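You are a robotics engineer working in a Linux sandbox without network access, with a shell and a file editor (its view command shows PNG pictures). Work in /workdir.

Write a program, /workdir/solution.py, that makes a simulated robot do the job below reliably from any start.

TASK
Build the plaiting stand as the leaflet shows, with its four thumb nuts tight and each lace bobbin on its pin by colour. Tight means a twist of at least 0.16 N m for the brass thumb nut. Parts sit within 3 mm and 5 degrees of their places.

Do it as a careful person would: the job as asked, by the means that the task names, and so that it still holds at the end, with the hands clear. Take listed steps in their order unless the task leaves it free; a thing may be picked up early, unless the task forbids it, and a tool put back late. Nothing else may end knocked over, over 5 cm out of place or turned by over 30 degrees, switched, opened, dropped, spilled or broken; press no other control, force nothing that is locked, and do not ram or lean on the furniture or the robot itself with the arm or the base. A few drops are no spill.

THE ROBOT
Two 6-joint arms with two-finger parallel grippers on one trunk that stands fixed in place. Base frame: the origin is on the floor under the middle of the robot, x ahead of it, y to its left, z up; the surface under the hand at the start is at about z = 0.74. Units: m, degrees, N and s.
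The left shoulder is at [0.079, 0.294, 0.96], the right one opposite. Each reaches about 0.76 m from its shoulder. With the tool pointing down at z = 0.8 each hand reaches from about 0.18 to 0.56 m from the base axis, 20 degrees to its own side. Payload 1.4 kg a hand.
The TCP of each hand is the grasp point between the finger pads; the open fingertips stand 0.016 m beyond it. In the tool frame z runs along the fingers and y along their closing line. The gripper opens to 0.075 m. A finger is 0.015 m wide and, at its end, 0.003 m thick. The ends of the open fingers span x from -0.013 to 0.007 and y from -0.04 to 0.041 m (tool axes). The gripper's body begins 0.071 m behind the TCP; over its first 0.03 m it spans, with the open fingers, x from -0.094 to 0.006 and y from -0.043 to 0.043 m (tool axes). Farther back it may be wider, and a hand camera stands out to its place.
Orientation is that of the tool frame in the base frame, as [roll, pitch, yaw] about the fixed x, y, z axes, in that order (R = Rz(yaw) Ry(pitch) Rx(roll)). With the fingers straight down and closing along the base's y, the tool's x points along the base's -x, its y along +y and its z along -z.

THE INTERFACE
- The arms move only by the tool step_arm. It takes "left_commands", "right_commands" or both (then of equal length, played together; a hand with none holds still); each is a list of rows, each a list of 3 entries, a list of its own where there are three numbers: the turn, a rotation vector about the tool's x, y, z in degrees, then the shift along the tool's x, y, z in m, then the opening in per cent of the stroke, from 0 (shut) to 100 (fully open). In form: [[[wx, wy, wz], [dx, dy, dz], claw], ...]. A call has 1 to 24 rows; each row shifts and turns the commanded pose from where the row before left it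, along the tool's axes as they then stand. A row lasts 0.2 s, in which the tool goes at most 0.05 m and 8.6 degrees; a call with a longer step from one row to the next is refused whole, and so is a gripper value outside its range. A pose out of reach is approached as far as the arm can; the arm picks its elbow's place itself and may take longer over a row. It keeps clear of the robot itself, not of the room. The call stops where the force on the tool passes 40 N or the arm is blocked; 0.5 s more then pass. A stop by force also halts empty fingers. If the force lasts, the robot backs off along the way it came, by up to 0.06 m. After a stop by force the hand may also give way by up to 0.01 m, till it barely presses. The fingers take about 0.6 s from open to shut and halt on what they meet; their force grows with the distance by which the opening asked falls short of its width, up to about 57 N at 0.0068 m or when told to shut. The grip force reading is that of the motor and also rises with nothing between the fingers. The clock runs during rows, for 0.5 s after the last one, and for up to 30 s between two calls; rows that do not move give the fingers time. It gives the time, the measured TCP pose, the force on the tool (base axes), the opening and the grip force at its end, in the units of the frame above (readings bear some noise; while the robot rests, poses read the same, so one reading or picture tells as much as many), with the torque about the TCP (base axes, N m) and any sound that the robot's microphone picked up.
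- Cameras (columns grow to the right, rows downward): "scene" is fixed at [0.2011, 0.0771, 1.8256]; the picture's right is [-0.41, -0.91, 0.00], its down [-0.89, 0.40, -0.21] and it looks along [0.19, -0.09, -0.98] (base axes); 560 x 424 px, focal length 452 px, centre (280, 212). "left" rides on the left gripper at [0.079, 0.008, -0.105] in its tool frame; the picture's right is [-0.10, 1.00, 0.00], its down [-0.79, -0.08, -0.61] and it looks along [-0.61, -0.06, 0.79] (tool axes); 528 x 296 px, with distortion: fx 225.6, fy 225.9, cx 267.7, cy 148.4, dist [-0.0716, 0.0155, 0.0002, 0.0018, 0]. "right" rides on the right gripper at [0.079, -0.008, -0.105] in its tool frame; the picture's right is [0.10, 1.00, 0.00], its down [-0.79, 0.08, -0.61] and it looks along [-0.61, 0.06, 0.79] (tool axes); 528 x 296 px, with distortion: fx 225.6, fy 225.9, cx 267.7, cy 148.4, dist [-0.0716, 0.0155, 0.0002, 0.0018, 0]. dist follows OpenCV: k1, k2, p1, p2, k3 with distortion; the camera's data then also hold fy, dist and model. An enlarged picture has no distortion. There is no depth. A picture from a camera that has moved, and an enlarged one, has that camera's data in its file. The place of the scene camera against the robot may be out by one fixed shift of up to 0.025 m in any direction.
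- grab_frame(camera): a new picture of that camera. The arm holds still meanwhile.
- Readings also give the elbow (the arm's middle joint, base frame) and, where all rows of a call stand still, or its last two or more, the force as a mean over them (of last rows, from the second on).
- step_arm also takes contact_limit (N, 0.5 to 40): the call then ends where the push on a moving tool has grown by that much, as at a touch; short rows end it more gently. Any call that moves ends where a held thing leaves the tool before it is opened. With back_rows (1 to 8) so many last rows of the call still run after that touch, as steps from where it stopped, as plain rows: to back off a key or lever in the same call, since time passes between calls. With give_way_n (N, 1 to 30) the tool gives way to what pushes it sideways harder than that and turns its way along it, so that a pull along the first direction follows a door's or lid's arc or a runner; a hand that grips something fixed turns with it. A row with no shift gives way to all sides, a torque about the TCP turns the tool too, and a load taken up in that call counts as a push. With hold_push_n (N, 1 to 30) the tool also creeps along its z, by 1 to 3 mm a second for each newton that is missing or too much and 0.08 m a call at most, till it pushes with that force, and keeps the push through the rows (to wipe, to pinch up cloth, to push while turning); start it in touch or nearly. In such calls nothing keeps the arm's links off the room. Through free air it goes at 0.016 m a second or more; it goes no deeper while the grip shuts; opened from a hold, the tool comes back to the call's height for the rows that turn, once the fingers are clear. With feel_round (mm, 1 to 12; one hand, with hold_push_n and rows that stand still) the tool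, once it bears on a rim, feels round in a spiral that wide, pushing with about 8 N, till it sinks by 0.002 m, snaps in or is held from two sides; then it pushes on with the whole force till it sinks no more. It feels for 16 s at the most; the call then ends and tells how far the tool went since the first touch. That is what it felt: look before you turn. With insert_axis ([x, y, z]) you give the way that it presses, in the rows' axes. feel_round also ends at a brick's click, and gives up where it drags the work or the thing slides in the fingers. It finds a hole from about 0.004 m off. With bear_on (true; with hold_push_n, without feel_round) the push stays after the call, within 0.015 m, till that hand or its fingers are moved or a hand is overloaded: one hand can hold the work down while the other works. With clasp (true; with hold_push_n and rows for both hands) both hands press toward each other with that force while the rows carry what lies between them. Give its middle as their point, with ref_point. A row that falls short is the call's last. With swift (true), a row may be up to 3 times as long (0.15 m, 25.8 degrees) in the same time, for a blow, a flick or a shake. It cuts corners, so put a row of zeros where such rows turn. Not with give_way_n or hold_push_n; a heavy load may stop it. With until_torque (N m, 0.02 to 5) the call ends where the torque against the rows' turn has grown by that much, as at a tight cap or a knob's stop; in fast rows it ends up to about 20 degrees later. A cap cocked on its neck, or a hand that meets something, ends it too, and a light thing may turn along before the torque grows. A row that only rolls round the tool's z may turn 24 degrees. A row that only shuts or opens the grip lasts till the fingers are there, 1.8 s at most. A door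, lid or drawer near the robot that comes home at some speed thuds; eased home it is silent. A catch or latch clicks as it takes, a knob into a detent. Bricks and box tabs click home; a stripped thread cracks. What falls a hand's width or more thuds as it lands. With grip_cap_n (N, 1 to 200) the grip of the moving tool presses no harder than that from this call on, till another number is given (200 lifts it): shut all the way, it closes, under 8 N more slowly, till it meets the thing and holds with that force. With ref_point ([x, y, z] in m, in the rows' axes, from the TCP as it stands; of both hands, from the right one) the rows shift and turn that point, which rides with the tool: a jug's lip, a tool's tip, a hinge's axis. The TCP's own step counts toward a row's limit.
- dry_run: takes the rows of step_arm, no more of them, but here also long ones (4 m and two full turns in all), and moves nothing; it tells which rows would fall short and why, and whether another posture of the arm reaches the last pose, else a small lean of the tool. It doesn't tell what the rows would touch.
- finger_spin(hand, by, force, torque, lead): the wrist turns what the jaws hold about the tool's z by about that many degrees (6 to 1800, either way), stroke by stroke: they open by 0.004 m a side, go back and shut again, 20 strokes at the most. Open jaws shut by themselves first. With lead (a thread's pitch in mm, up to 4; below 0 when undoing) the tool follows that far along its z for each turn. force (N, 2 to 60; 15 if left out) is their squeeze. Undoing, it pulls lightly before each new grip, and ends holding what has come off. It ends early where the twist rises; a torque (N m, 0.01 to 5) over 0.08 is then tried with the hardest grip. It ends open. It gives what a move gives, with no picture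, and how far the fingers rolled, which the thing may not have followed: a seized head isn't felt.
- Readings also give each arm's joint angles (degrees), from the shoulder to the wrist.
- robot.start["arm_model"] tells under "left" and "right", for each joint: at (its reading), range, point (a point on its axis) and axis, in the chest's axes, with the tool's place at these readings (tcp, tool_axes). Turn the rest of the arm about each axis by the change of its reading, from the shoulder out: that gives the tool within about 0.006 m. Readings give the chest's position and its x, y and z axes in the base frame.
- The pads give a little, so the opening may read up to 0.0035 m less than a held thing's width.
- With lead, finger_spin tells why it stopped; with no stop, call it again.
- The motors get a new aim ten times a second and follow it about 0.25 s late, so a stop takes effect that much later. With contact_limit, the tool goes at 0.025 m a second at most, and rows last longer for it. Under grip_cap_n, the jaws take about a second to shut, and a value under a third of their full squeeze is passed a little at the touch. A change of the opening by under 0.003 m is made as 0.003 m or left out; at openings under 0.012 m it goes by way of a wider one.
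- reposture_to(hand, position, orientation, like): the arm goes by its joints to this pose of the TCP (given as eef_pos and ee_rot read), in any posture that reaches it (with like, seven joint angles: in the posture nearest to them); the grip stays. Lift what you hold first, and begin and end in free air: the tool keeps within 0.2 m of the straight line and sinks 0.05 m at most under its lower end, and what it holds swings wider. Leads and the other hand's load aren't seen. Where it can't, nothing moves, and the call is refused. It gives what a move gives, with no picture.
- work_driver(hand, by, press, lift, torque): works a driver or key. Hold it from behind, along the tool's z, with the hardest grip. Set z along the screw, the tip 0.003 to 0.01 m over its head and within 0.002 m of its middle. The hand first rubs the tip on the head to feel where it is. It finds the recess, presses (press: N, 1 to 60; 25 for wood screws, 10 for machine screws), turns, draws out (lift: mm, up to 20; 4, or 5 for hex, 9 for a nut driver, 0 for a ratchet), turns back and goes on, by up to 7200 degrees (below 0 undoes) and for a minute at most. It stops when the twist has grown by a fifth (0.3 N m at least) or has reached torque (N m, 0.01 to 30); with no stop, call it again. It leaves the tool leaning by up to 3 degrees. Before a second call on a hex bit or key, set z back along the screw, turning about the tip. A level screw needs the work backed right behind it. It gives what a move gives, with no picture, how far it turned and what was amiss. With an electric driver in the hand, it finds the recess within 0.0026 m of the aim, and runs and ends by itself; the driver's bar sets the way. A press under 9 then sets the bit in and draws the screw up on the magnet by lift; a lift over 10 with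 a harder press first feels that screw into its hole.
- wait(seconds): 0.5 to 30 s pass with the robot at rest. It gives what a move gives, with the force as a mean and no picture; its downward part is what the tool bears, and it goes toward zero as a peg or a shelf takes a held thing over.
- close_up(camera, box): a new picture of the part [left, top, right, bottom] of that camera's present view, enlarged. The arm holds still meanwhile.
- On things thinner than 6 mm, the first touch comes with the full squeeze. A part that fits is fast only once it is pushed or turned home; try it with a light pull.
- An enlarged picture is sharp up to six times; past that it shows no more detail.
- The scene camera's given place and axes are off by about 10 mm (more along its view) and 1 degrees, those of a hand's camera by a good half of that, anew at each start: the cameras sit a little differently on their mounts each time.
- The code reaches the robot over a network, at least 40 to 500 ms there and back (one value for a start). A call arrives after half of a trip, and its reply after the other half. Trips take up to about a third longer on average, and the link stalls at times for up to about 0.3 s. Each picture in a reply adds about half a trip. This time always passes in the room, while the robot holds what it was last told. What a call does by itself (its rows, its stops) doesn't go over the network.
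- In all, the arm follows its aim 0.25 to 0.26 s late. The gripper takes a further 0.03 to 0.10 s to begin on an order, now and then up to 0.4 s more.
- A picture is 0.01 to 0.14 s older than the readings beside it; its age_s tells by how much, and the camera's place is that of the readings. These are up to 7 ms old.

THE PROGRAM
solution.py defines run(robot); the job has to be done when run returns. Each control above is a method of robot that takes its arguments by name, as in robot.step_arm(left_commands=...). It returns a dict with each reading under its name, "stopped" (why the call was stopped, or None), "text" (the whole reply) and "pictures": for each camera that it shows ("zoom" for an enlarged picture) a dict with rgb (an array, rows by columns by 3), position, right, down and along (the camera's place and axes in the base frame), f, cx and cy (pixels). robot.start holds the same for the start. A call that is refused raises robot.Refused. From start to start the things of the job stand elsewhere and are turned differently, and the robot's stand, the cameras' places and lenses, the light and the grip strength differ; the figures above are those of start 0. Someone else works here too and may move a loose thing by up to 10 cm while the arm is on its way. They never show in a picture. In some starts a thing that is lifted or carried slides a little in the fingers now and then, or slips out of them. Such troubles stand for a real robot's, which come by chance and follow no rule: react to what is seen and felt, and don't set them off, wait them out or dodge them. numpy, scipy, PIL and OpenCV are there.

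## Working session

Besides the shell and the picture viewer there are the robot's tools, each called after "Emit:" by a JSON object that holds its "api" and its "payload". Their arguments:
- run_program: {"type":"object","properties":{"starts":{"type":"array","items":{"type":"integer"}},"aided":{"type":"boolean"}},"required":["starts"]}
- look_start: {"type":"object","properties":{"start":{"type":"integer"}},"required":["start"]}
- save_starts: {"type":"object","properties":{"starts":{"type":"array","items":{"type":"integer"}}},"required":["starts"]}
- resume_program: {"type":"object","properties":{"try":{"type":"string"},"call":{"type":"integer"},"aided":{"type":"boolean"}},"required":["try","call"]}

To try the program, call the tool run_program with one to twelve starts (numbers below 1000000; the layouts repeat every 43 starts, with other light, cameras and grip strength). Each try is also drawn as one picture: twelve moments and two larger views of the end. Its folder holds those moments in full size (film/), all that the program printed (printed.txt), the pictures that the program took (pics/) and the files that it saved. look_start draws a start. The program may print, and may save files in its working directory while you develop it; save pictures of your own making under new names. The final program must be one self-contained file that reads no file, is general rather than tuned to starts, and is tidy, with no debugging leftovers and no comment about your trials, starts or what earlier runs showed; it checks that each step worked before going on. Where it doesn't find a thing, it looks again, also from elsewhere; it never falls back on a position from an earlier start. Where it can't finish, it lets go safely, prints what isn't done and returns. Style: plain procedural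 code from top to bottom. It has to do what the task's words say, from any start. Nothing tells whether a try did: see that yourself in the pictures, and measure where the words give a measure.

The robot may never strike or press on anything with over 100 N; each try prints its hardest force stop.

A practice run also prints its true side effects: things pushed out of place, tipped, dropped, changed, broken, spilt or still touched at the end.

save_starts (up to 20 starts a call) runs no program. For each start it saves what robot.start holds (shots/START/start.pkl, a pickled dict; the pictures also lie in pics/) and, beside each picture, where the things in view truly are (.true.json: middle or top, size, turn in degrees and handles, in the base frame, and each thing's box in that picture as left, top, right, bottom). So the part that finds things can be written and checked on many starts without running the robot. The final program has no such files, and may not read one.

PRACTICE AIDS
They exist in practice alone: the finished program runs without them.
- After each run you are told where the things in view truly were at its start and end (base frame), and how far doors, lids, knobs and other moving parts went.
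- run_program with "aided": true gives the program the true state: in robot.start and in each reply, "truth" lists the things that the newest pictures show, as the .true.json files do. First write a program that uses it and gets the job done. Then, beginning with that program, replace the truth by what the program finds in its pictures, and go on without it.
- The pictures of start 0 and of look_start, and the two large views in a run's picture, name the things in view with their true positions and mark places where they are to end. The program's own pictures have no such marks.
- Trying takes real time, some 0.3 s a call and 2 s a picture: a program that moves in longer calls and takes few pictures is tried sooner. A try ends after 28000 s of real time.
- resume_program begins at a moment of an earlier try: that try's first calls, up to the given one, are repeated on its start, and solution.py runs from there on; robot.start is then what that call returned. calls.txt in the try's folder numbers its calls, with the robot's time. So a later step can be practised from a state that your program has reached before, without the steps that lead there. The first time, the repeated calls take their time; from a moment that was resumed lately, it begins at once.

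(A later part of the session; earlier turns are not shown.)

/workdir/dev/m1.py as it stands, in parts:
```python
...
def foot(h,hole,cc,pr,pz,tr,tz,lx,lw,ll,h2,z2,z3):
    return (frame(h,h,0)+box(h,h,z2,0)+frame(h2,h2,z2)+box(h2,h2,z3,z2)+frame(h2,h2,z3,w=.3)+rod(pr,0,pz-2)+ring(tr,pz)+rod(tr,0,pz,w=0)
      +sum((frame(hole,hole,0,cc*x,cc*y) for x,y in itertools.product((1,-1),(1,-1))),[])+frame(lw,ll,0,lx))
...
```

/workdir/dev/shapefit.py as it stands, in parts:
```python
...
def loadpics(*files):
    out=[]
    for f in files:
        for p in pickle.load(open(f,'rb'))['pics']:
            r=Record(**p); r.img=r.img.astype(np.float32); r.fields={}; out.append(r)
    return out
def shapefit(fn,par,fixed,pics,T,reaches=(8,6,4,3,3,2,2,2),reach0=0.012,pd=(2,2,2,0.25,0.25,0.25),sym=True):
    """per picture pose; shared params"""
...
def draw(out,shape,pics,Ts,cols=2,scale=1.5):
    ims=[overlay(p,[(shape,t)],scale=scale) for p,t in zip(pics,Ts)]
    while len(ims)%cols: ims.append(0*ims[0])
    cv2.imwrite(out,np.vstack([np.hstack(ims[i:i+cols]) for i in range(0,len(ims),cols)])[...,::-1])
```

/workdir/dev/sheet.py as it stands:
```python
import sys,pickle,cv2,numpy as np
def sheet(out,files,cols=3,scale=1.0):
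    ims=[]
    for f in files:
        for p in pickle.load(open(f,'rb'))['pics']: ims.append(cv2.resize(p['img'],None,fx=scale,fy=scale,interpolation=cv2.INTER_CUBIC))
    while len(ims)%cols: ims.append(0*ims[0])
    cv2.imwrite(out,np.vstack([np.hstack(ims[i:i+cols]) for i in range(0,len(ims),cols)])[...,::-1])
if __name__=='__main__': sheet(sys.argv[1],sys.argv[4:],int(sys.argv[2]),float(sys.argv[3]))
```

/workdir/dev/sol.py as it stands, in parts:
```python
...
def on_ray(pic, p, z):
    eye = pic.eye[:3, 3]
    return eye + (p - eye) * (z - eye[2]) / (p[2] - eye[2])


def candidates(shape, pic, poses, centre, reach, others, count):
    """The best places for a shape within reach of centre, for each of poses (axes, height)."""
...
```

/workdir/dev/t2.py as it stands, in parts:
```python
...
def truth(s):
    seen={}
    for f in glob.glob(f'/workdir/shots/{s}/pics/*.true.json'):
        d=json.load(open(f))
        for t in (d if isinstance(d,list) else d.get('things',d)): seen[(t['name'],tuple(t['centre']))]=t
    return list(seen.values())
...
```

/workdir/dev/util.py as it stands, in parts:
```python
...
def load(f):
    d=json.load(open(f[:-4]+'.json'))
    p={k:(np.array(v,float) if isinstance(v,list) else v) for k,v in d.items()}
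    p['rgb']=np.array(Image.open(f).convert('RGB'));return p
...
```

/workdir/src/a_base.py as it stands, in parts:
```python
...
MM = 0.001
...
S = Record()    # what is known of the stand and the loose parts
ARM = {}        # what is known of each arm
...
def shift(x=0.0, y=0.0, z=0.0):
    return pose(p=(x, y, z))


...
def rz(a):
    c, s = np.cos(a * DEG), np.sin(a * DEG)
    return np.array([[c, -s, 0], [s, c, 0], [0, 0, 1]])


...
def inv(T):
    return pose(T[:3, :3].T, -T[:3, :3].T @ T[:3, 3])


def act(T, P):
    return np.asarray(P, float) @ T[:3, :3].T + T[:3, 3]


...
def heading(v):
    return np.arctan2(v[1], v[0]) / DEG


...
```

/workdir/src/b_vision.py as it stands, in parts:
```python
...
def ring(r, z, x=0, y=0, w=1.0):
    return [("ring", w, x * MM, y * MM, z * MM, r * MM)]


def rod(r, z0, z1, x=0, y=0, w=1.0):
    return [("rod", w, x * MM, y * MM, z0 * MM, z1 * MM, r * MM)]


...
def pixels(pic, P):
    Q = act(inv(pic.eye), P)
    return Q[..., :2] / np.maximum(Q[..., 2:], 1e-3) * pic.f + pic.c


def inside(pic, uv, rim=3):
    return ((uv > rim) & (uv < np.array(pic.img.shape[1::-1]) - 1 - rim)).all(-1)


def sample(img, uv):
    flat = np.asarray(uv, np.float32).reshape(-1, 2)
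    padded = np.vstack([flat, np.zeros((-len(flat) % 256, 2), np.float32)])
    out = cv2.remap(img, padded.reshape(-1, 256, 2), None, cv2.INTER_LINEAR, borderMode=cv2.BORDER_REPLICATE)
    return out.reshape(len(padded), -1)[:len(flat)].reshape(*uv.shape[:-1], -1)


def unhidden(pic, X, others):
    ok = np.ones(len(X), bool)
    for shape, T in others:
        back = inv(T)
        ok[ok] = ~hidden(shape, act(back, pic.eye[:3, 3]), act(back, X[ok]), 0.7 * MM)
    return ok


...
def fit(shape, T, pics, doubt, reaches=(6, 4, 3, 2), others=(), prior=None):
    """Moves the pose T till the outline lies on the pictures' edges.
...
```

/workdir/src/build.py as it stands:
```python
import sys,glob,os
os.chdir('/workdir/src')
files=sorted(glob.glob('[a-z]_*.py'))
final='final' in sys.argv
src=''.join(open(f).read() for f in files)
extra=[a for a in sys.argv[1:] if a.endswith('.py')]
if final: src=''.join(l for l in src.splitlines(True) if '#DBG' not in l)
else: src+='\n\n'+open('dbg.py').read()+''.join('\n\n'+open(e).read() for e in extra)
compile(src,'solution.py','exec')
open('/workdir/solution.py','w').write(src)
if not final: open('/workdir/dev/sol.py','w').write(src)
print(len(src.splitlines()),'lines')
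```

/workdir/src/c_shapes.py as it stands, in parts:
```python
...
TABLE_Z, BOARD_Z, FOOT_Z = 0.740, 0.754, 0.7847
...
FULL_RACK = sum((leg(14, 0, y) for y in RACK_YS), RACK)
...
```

View /tmp/s4.png

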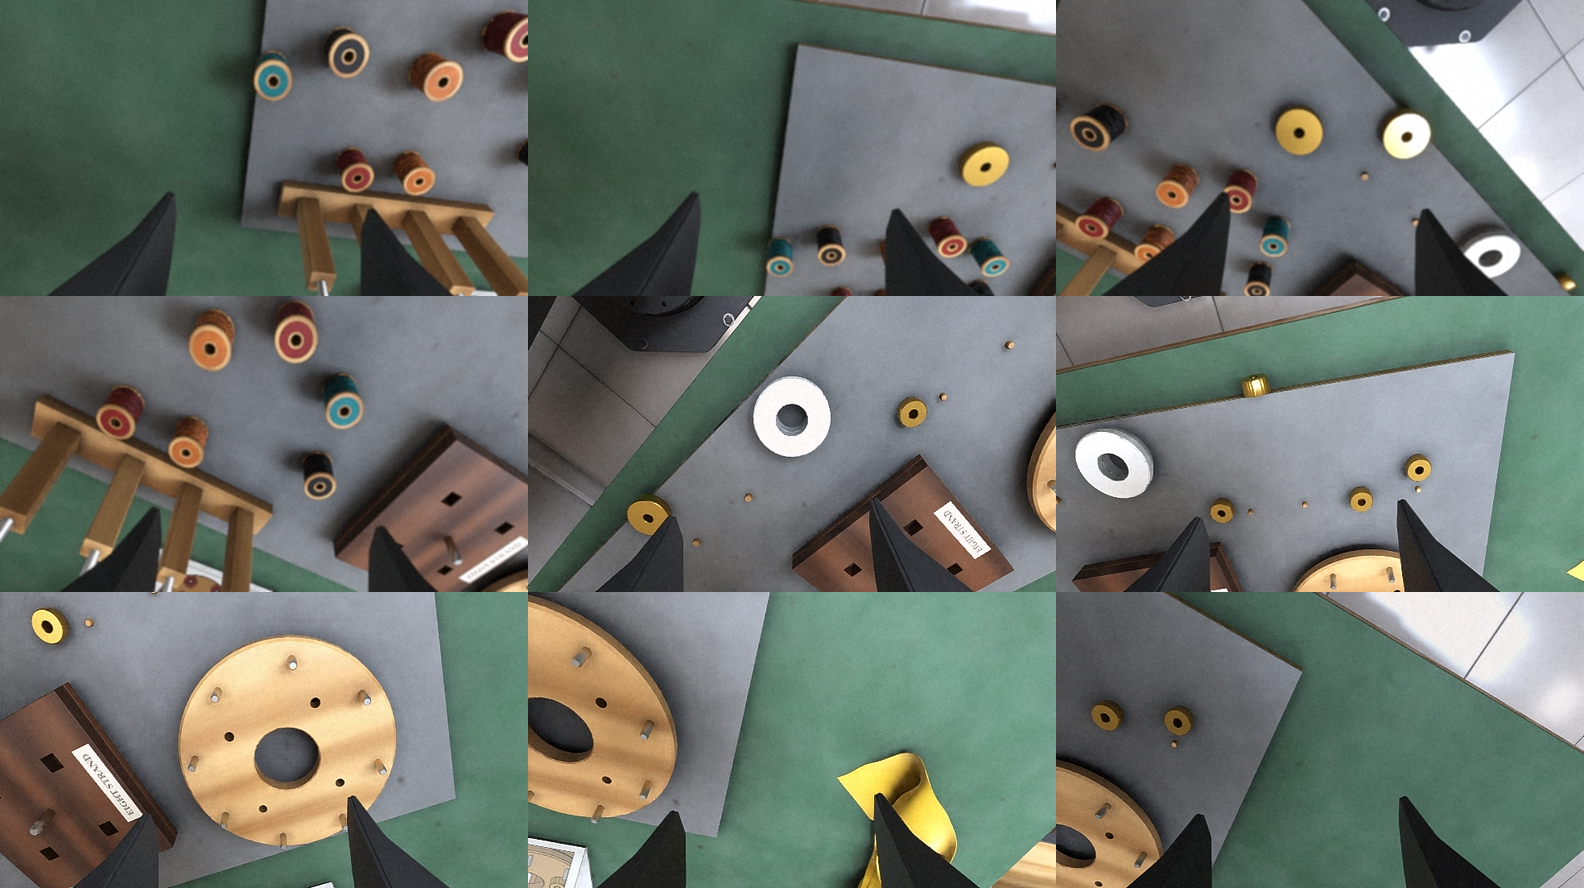

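View /tmp/leaf.png

```text
The path /tmp/leaf.png does not exist. Please provide a valid path.
```

```bash
cd /workdir; ls runs/010_start*/dbg/*leaflet.pkl; python3 dev/sheet.py /tmp/leaf.png 2 1.5 runs/010_start*/dbg/*leaflet.pkl; ls runs/009_start17/dbg | grep pkl | tr '\n' ' '
```

```text
runs/010_start11/dbg/022_leaflet.pkl
runs/010_start19/dbg/022_leaflet.pkl
runs/010_start3/dbg/022_leaflet.pkl
runs/010_start4/dbg/022_leaflet.pkl
runs/010_start7/dbg/022_leaflet.pkl
001_foot.pkl 002_foot.pkl 003_foot.pkl 004_foot.pkl 005_foot.pkl 006_foot.pkl 007_foot.pkl 008_foot.pkl 009_foot.pkl 010_foot.pkl 011_foot.pkl 012_foot.pkl 013_foot.pkl 014_pin.pkl 015_hole.pkl 016_corner.pkl 017_top.pkl 018_toppin.pkl 019_guide.pkl 020_nut.pkl 021_weight.pkl 022_bobbin.pkl 023_stud.pkl 024_leg.pkl 025_fingers.pkl 026_fingers.pkl 027_fingers.pkl 028_side.pkl 029_side.pkl 030_side.pkl 
```

View /tmp/leaf.png

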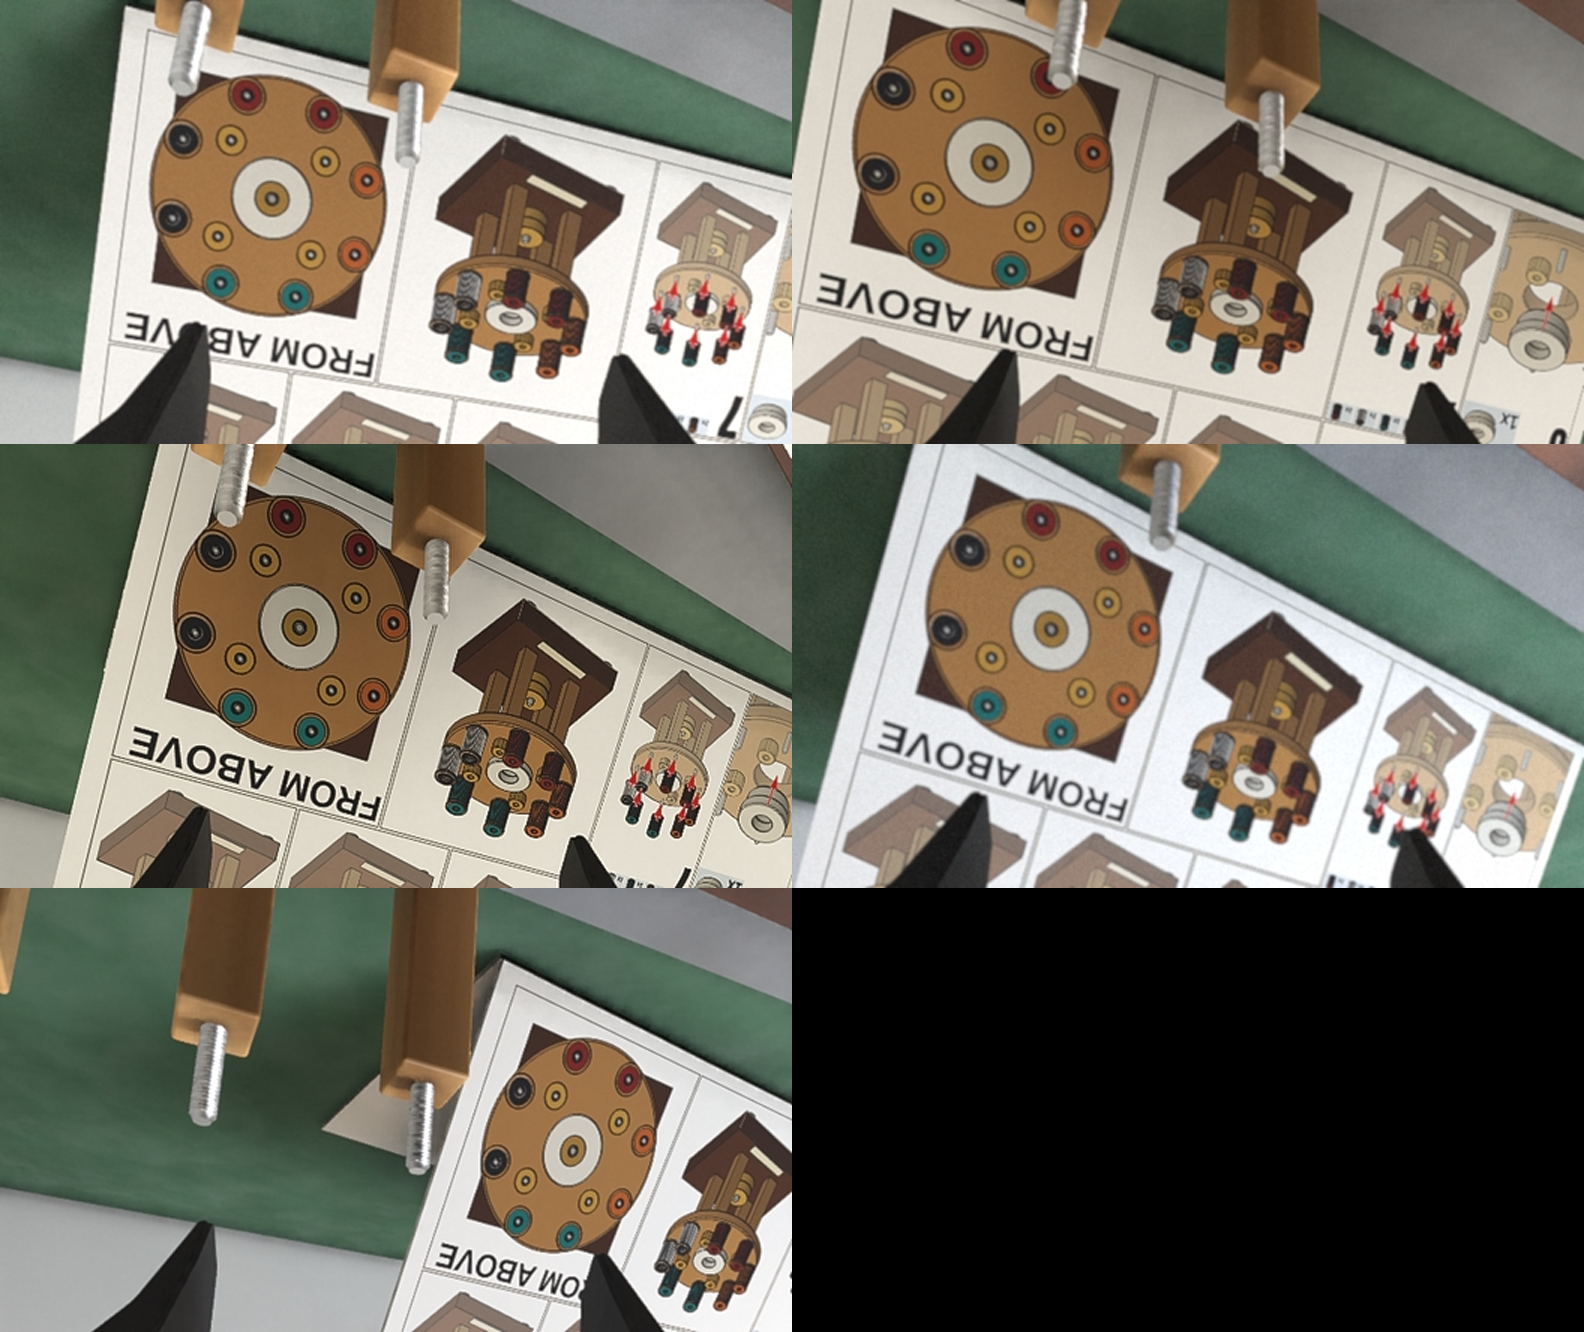

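```bash
cd /workdir/src && python3 build.py exp/survey.py && cd ../dev && cat > t3.py <<'E'
from t2 import *
PEG=rod(2.3,0,5)+ring(2.3,5)
for s in (3,4,7,11,19):
    keep,arms=pickle.load(open(glob.glob(f'/workdir/runs/010_start{s}/ck/*')[0],'rb')); ARM.update(arms); vars(S).update(keep)
    pics=loadpics(f'/workdir/runs/010_start{s}/dbg/021_survey.pkl')
    res=[]
    for pic in pics[:4]:
        for T in candidates(FULL_RACK,pic,[(rz(y),BOARD_Z) for y in (-3,0,3)],S.foot[:3,3]+[.1,-.22,0],.08,[],2):
            res.append(fit(FULL_RACK,T,[pic],[10,10,4,.5,.5,3],(6,4,3,2)))
    R,q=max(res,key=lambda r:r[1]); R,q=fit(FULL_RACK,R,pics[:4],[10,10,1,.2,.2,3],(4,3,2))
    print(s,'rack',q,R[:3,3],heading(R[:3,0]),'foot in rack',act(inv(R),S.foot[:3,3])/MM)
    # orthophoto
    xs=np.arange(-340,60,1.0); ys=np.arange(-170,620,1.0)
    P=act(R,np.stack(np.meshgrid(xs,ys,indexing='ij')+[np.full((len(xs),len(ys)),4.)],-1)*MM)
    best=np.full(P.shape[:2],9.); out=np.zeros(P.shape,np.uint8)
    for pic in pics:
        uv=pixels(pic,P); ok=inside(pic,uv)&unhidden(pic,P.reshape(-1,3),pic.hands).reshape(P.shape[:2])
        d=np.linalg.norm(P[...,:2]-pic.eye[:2,3],axis=2); ok&=d<best
        best[ok]=d[ok]; out[ok]=sample(pic.img,uv)[ok]
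    cv2.imwrite(f'/tmp/o{s}.png',out[::-1,::-1,::-1])
ims=[cv2.imread(f'/tmp/o{s}.png') for s in (3,4,7,11)]
cv2.imwrite('/tmp/o.png',np.vstack([np.hstack(ims[:2]),np.hstack(ims[2:])]))
E
python3 t3.py
```

```text
1018 lines
3 rack 0.6758685494032625 [ 0.4771 -0.169   0.7544] 1.1996090818107812 foot in rack [-92.2719 245.0383  31.7342]Traceback (most recent call last):
  File "/workdir/dev/t3.py", line 14, in <module>
    P=act(R,np.stack(np.meshgrid(xs,ys,indexing='ij')+[np.full((len(xs),len(ys)),4.)],-1)*MM)
                     ~~~~~~~~~~~~~~~~~~~~~~~~~~~~~~~~^~~~~~~~~~~~~~~~~~~~~~~~~~~~~~~~
TypeError: can only concatenate tuple (not "list") to tuple
```

View /tmp/o.png

```text
The path /tmp/o.png does not exist. Please provide a valid path.
```

```bash
cd /workdir/dev && sed -i "s/np.stack(np.meshgrid(xs,ys,indexing='ij')+/np.stack(list(np.meshgrid(xs,ys,indexing='ij'))+/" t3.py && python3 t3.py
```

```text
3 rack 0.6758685494032625 [ 0.4771 -0.169   0.7544] 1.1996090818107812 foot in rack [-92.2719 245.0383  31.7342]
4 rack 0.5602920816917814 [ 0.5599 -0.1713  0.7531] -2.0947010797218244 foot in rack [-90.8244 252.956   36.2492]
7 rack 0.7218331672111413 [ 0.6171 -0.2056  0.7542] 0.14802283546472972 foot in rack [-83.5442 224.1287  32.0424]
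11 rack 0.42038617688045277 [ 0.4648 -0.2627  0.752 ] -0.10093707488853482 foot in rack [-76.1848 227.8792  32.5729]
19 rack 0.604120147641985 [ 0.5286 -0.162   0.7529] 0.6678703020637676 foot in rack [-83.9427 225.1408  32.5658]
```

View /tmp/o.png

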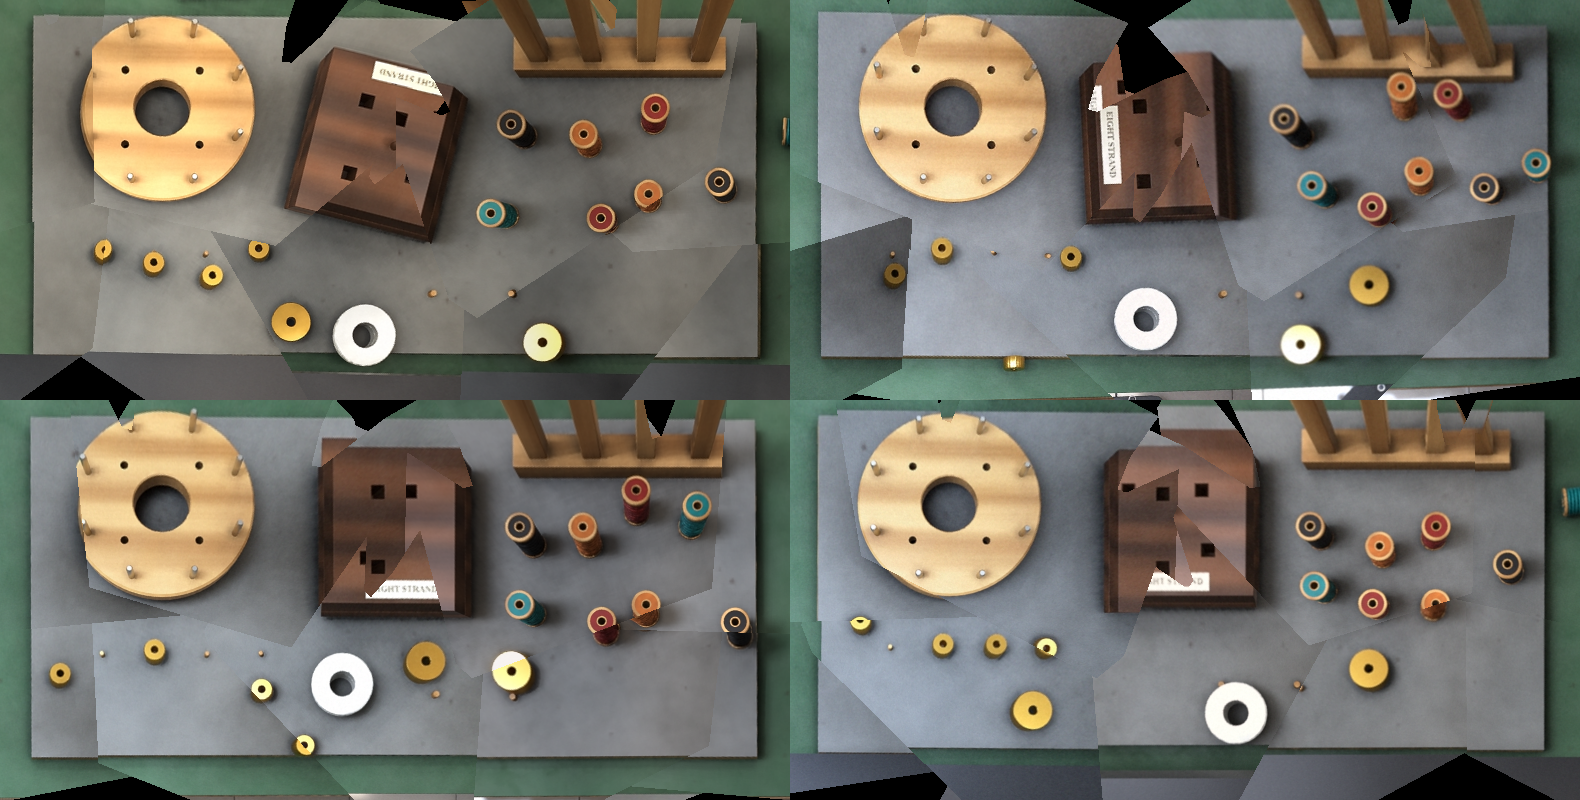

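```bash
cd /workdir/dev && python3 sheet.py /tmp/g.png 3 1 ../runs/009_start17/dbg/019_guide.pkl ../runs/009_start17/dbg/020_nut.pkl ../runs/009_start17/dbg/028_side.pkl ../runs/009_start17/dbg/029_side.pkl ../runs/009_start17/dbg/030_side.pkl; python3 -c "
import cv2;print(cv2.imread('/tmp/g.png').shape)"
```

```text
(888, 1584, 3)
```

View /tmp/g.png

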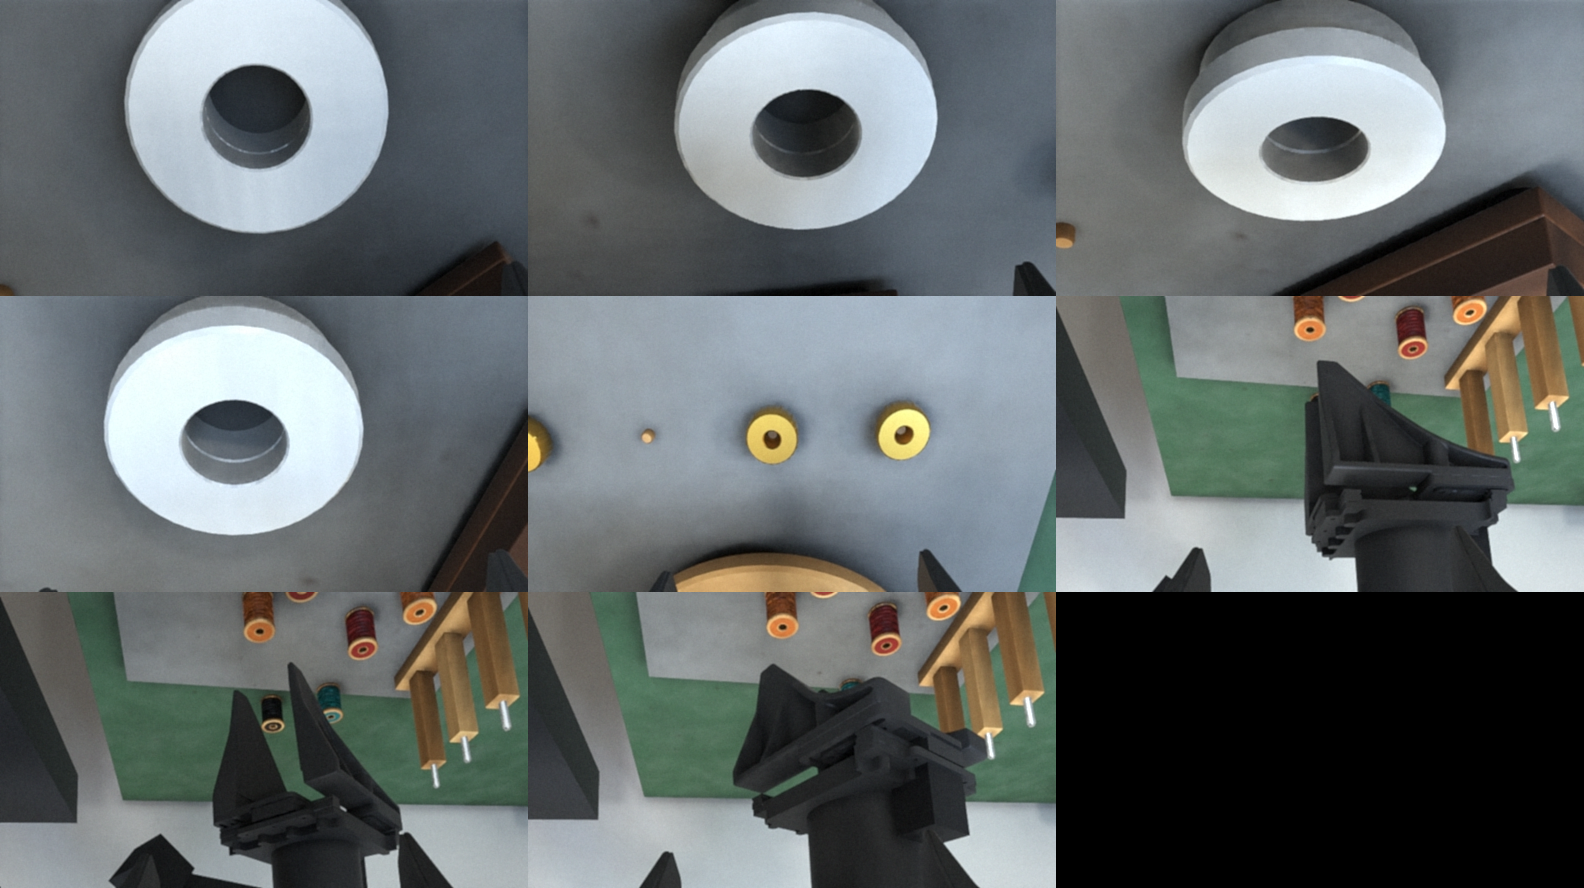

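```bash
cd /workdir/dev && cat > m10.py <<'E'
from shapefit import *
pics=loadpics('../runs/009_start17/dbg/019_guide.pkl')
for p in pics: p.hands=[]
import json,glob
from t2 import truth
g=[t for t in truth(17) if 'guide' in t['name']][0]; print(g)
def fn(R,b,r,F,H,rs):
    return (ring(R-b,10.5,w=.7)+ring(R,10.5-b,w=.7)+ring(r,10.5)+rod(R,10.5-F,10.5-b)+rod(R-b,10.5-F,10.5,w=0)+ring(R,10.5-F,w=.5)+rod(rs,10.5-H,10.5-F,w=.6)+ring(rs,10.5-H,w=.5))
p=pics[0]; c=on_ray(p,act(p.eye,[(257-p.c[0])/p.f,(112-p.c[1])/p.f,1]),BOARD_Z+.021)
T=shift(c[0],c[1],BOARD_Z+.0105)
par,Ts=shapefit(fn,dict(R=29,b=1,r=12,F=8,H=21,rs=25.5),['R'],pics,T,pd=(2,2,2,.5,.5,.5))
draw('/tmp/g.png',fn(**par),pics,Ts)
E
python3 m10.py
```

```text
{'name': 'white lace guide', 'centre': [0.3, 0.12, 0.764], 'size': [0.058, 0.058, 0.021], 'yaw': -90.0, 'tilt': 0, 'foot_top_z': [0.754, 0.775], 'box': [229, 28, 272, 74]}
{'R': 29, 'b': np.float64(0.45), 'r': np.float64(12.0), 'F': np.float64(7.53), 'H': np.float64(18.77), 'rs': np.float64(25.53)} [0.74, 0.75, 0.78, 0.56]
mean [0.2928 0.1239 0.7579] 0.0 spread mm [0.8 0.7 0.7]
```

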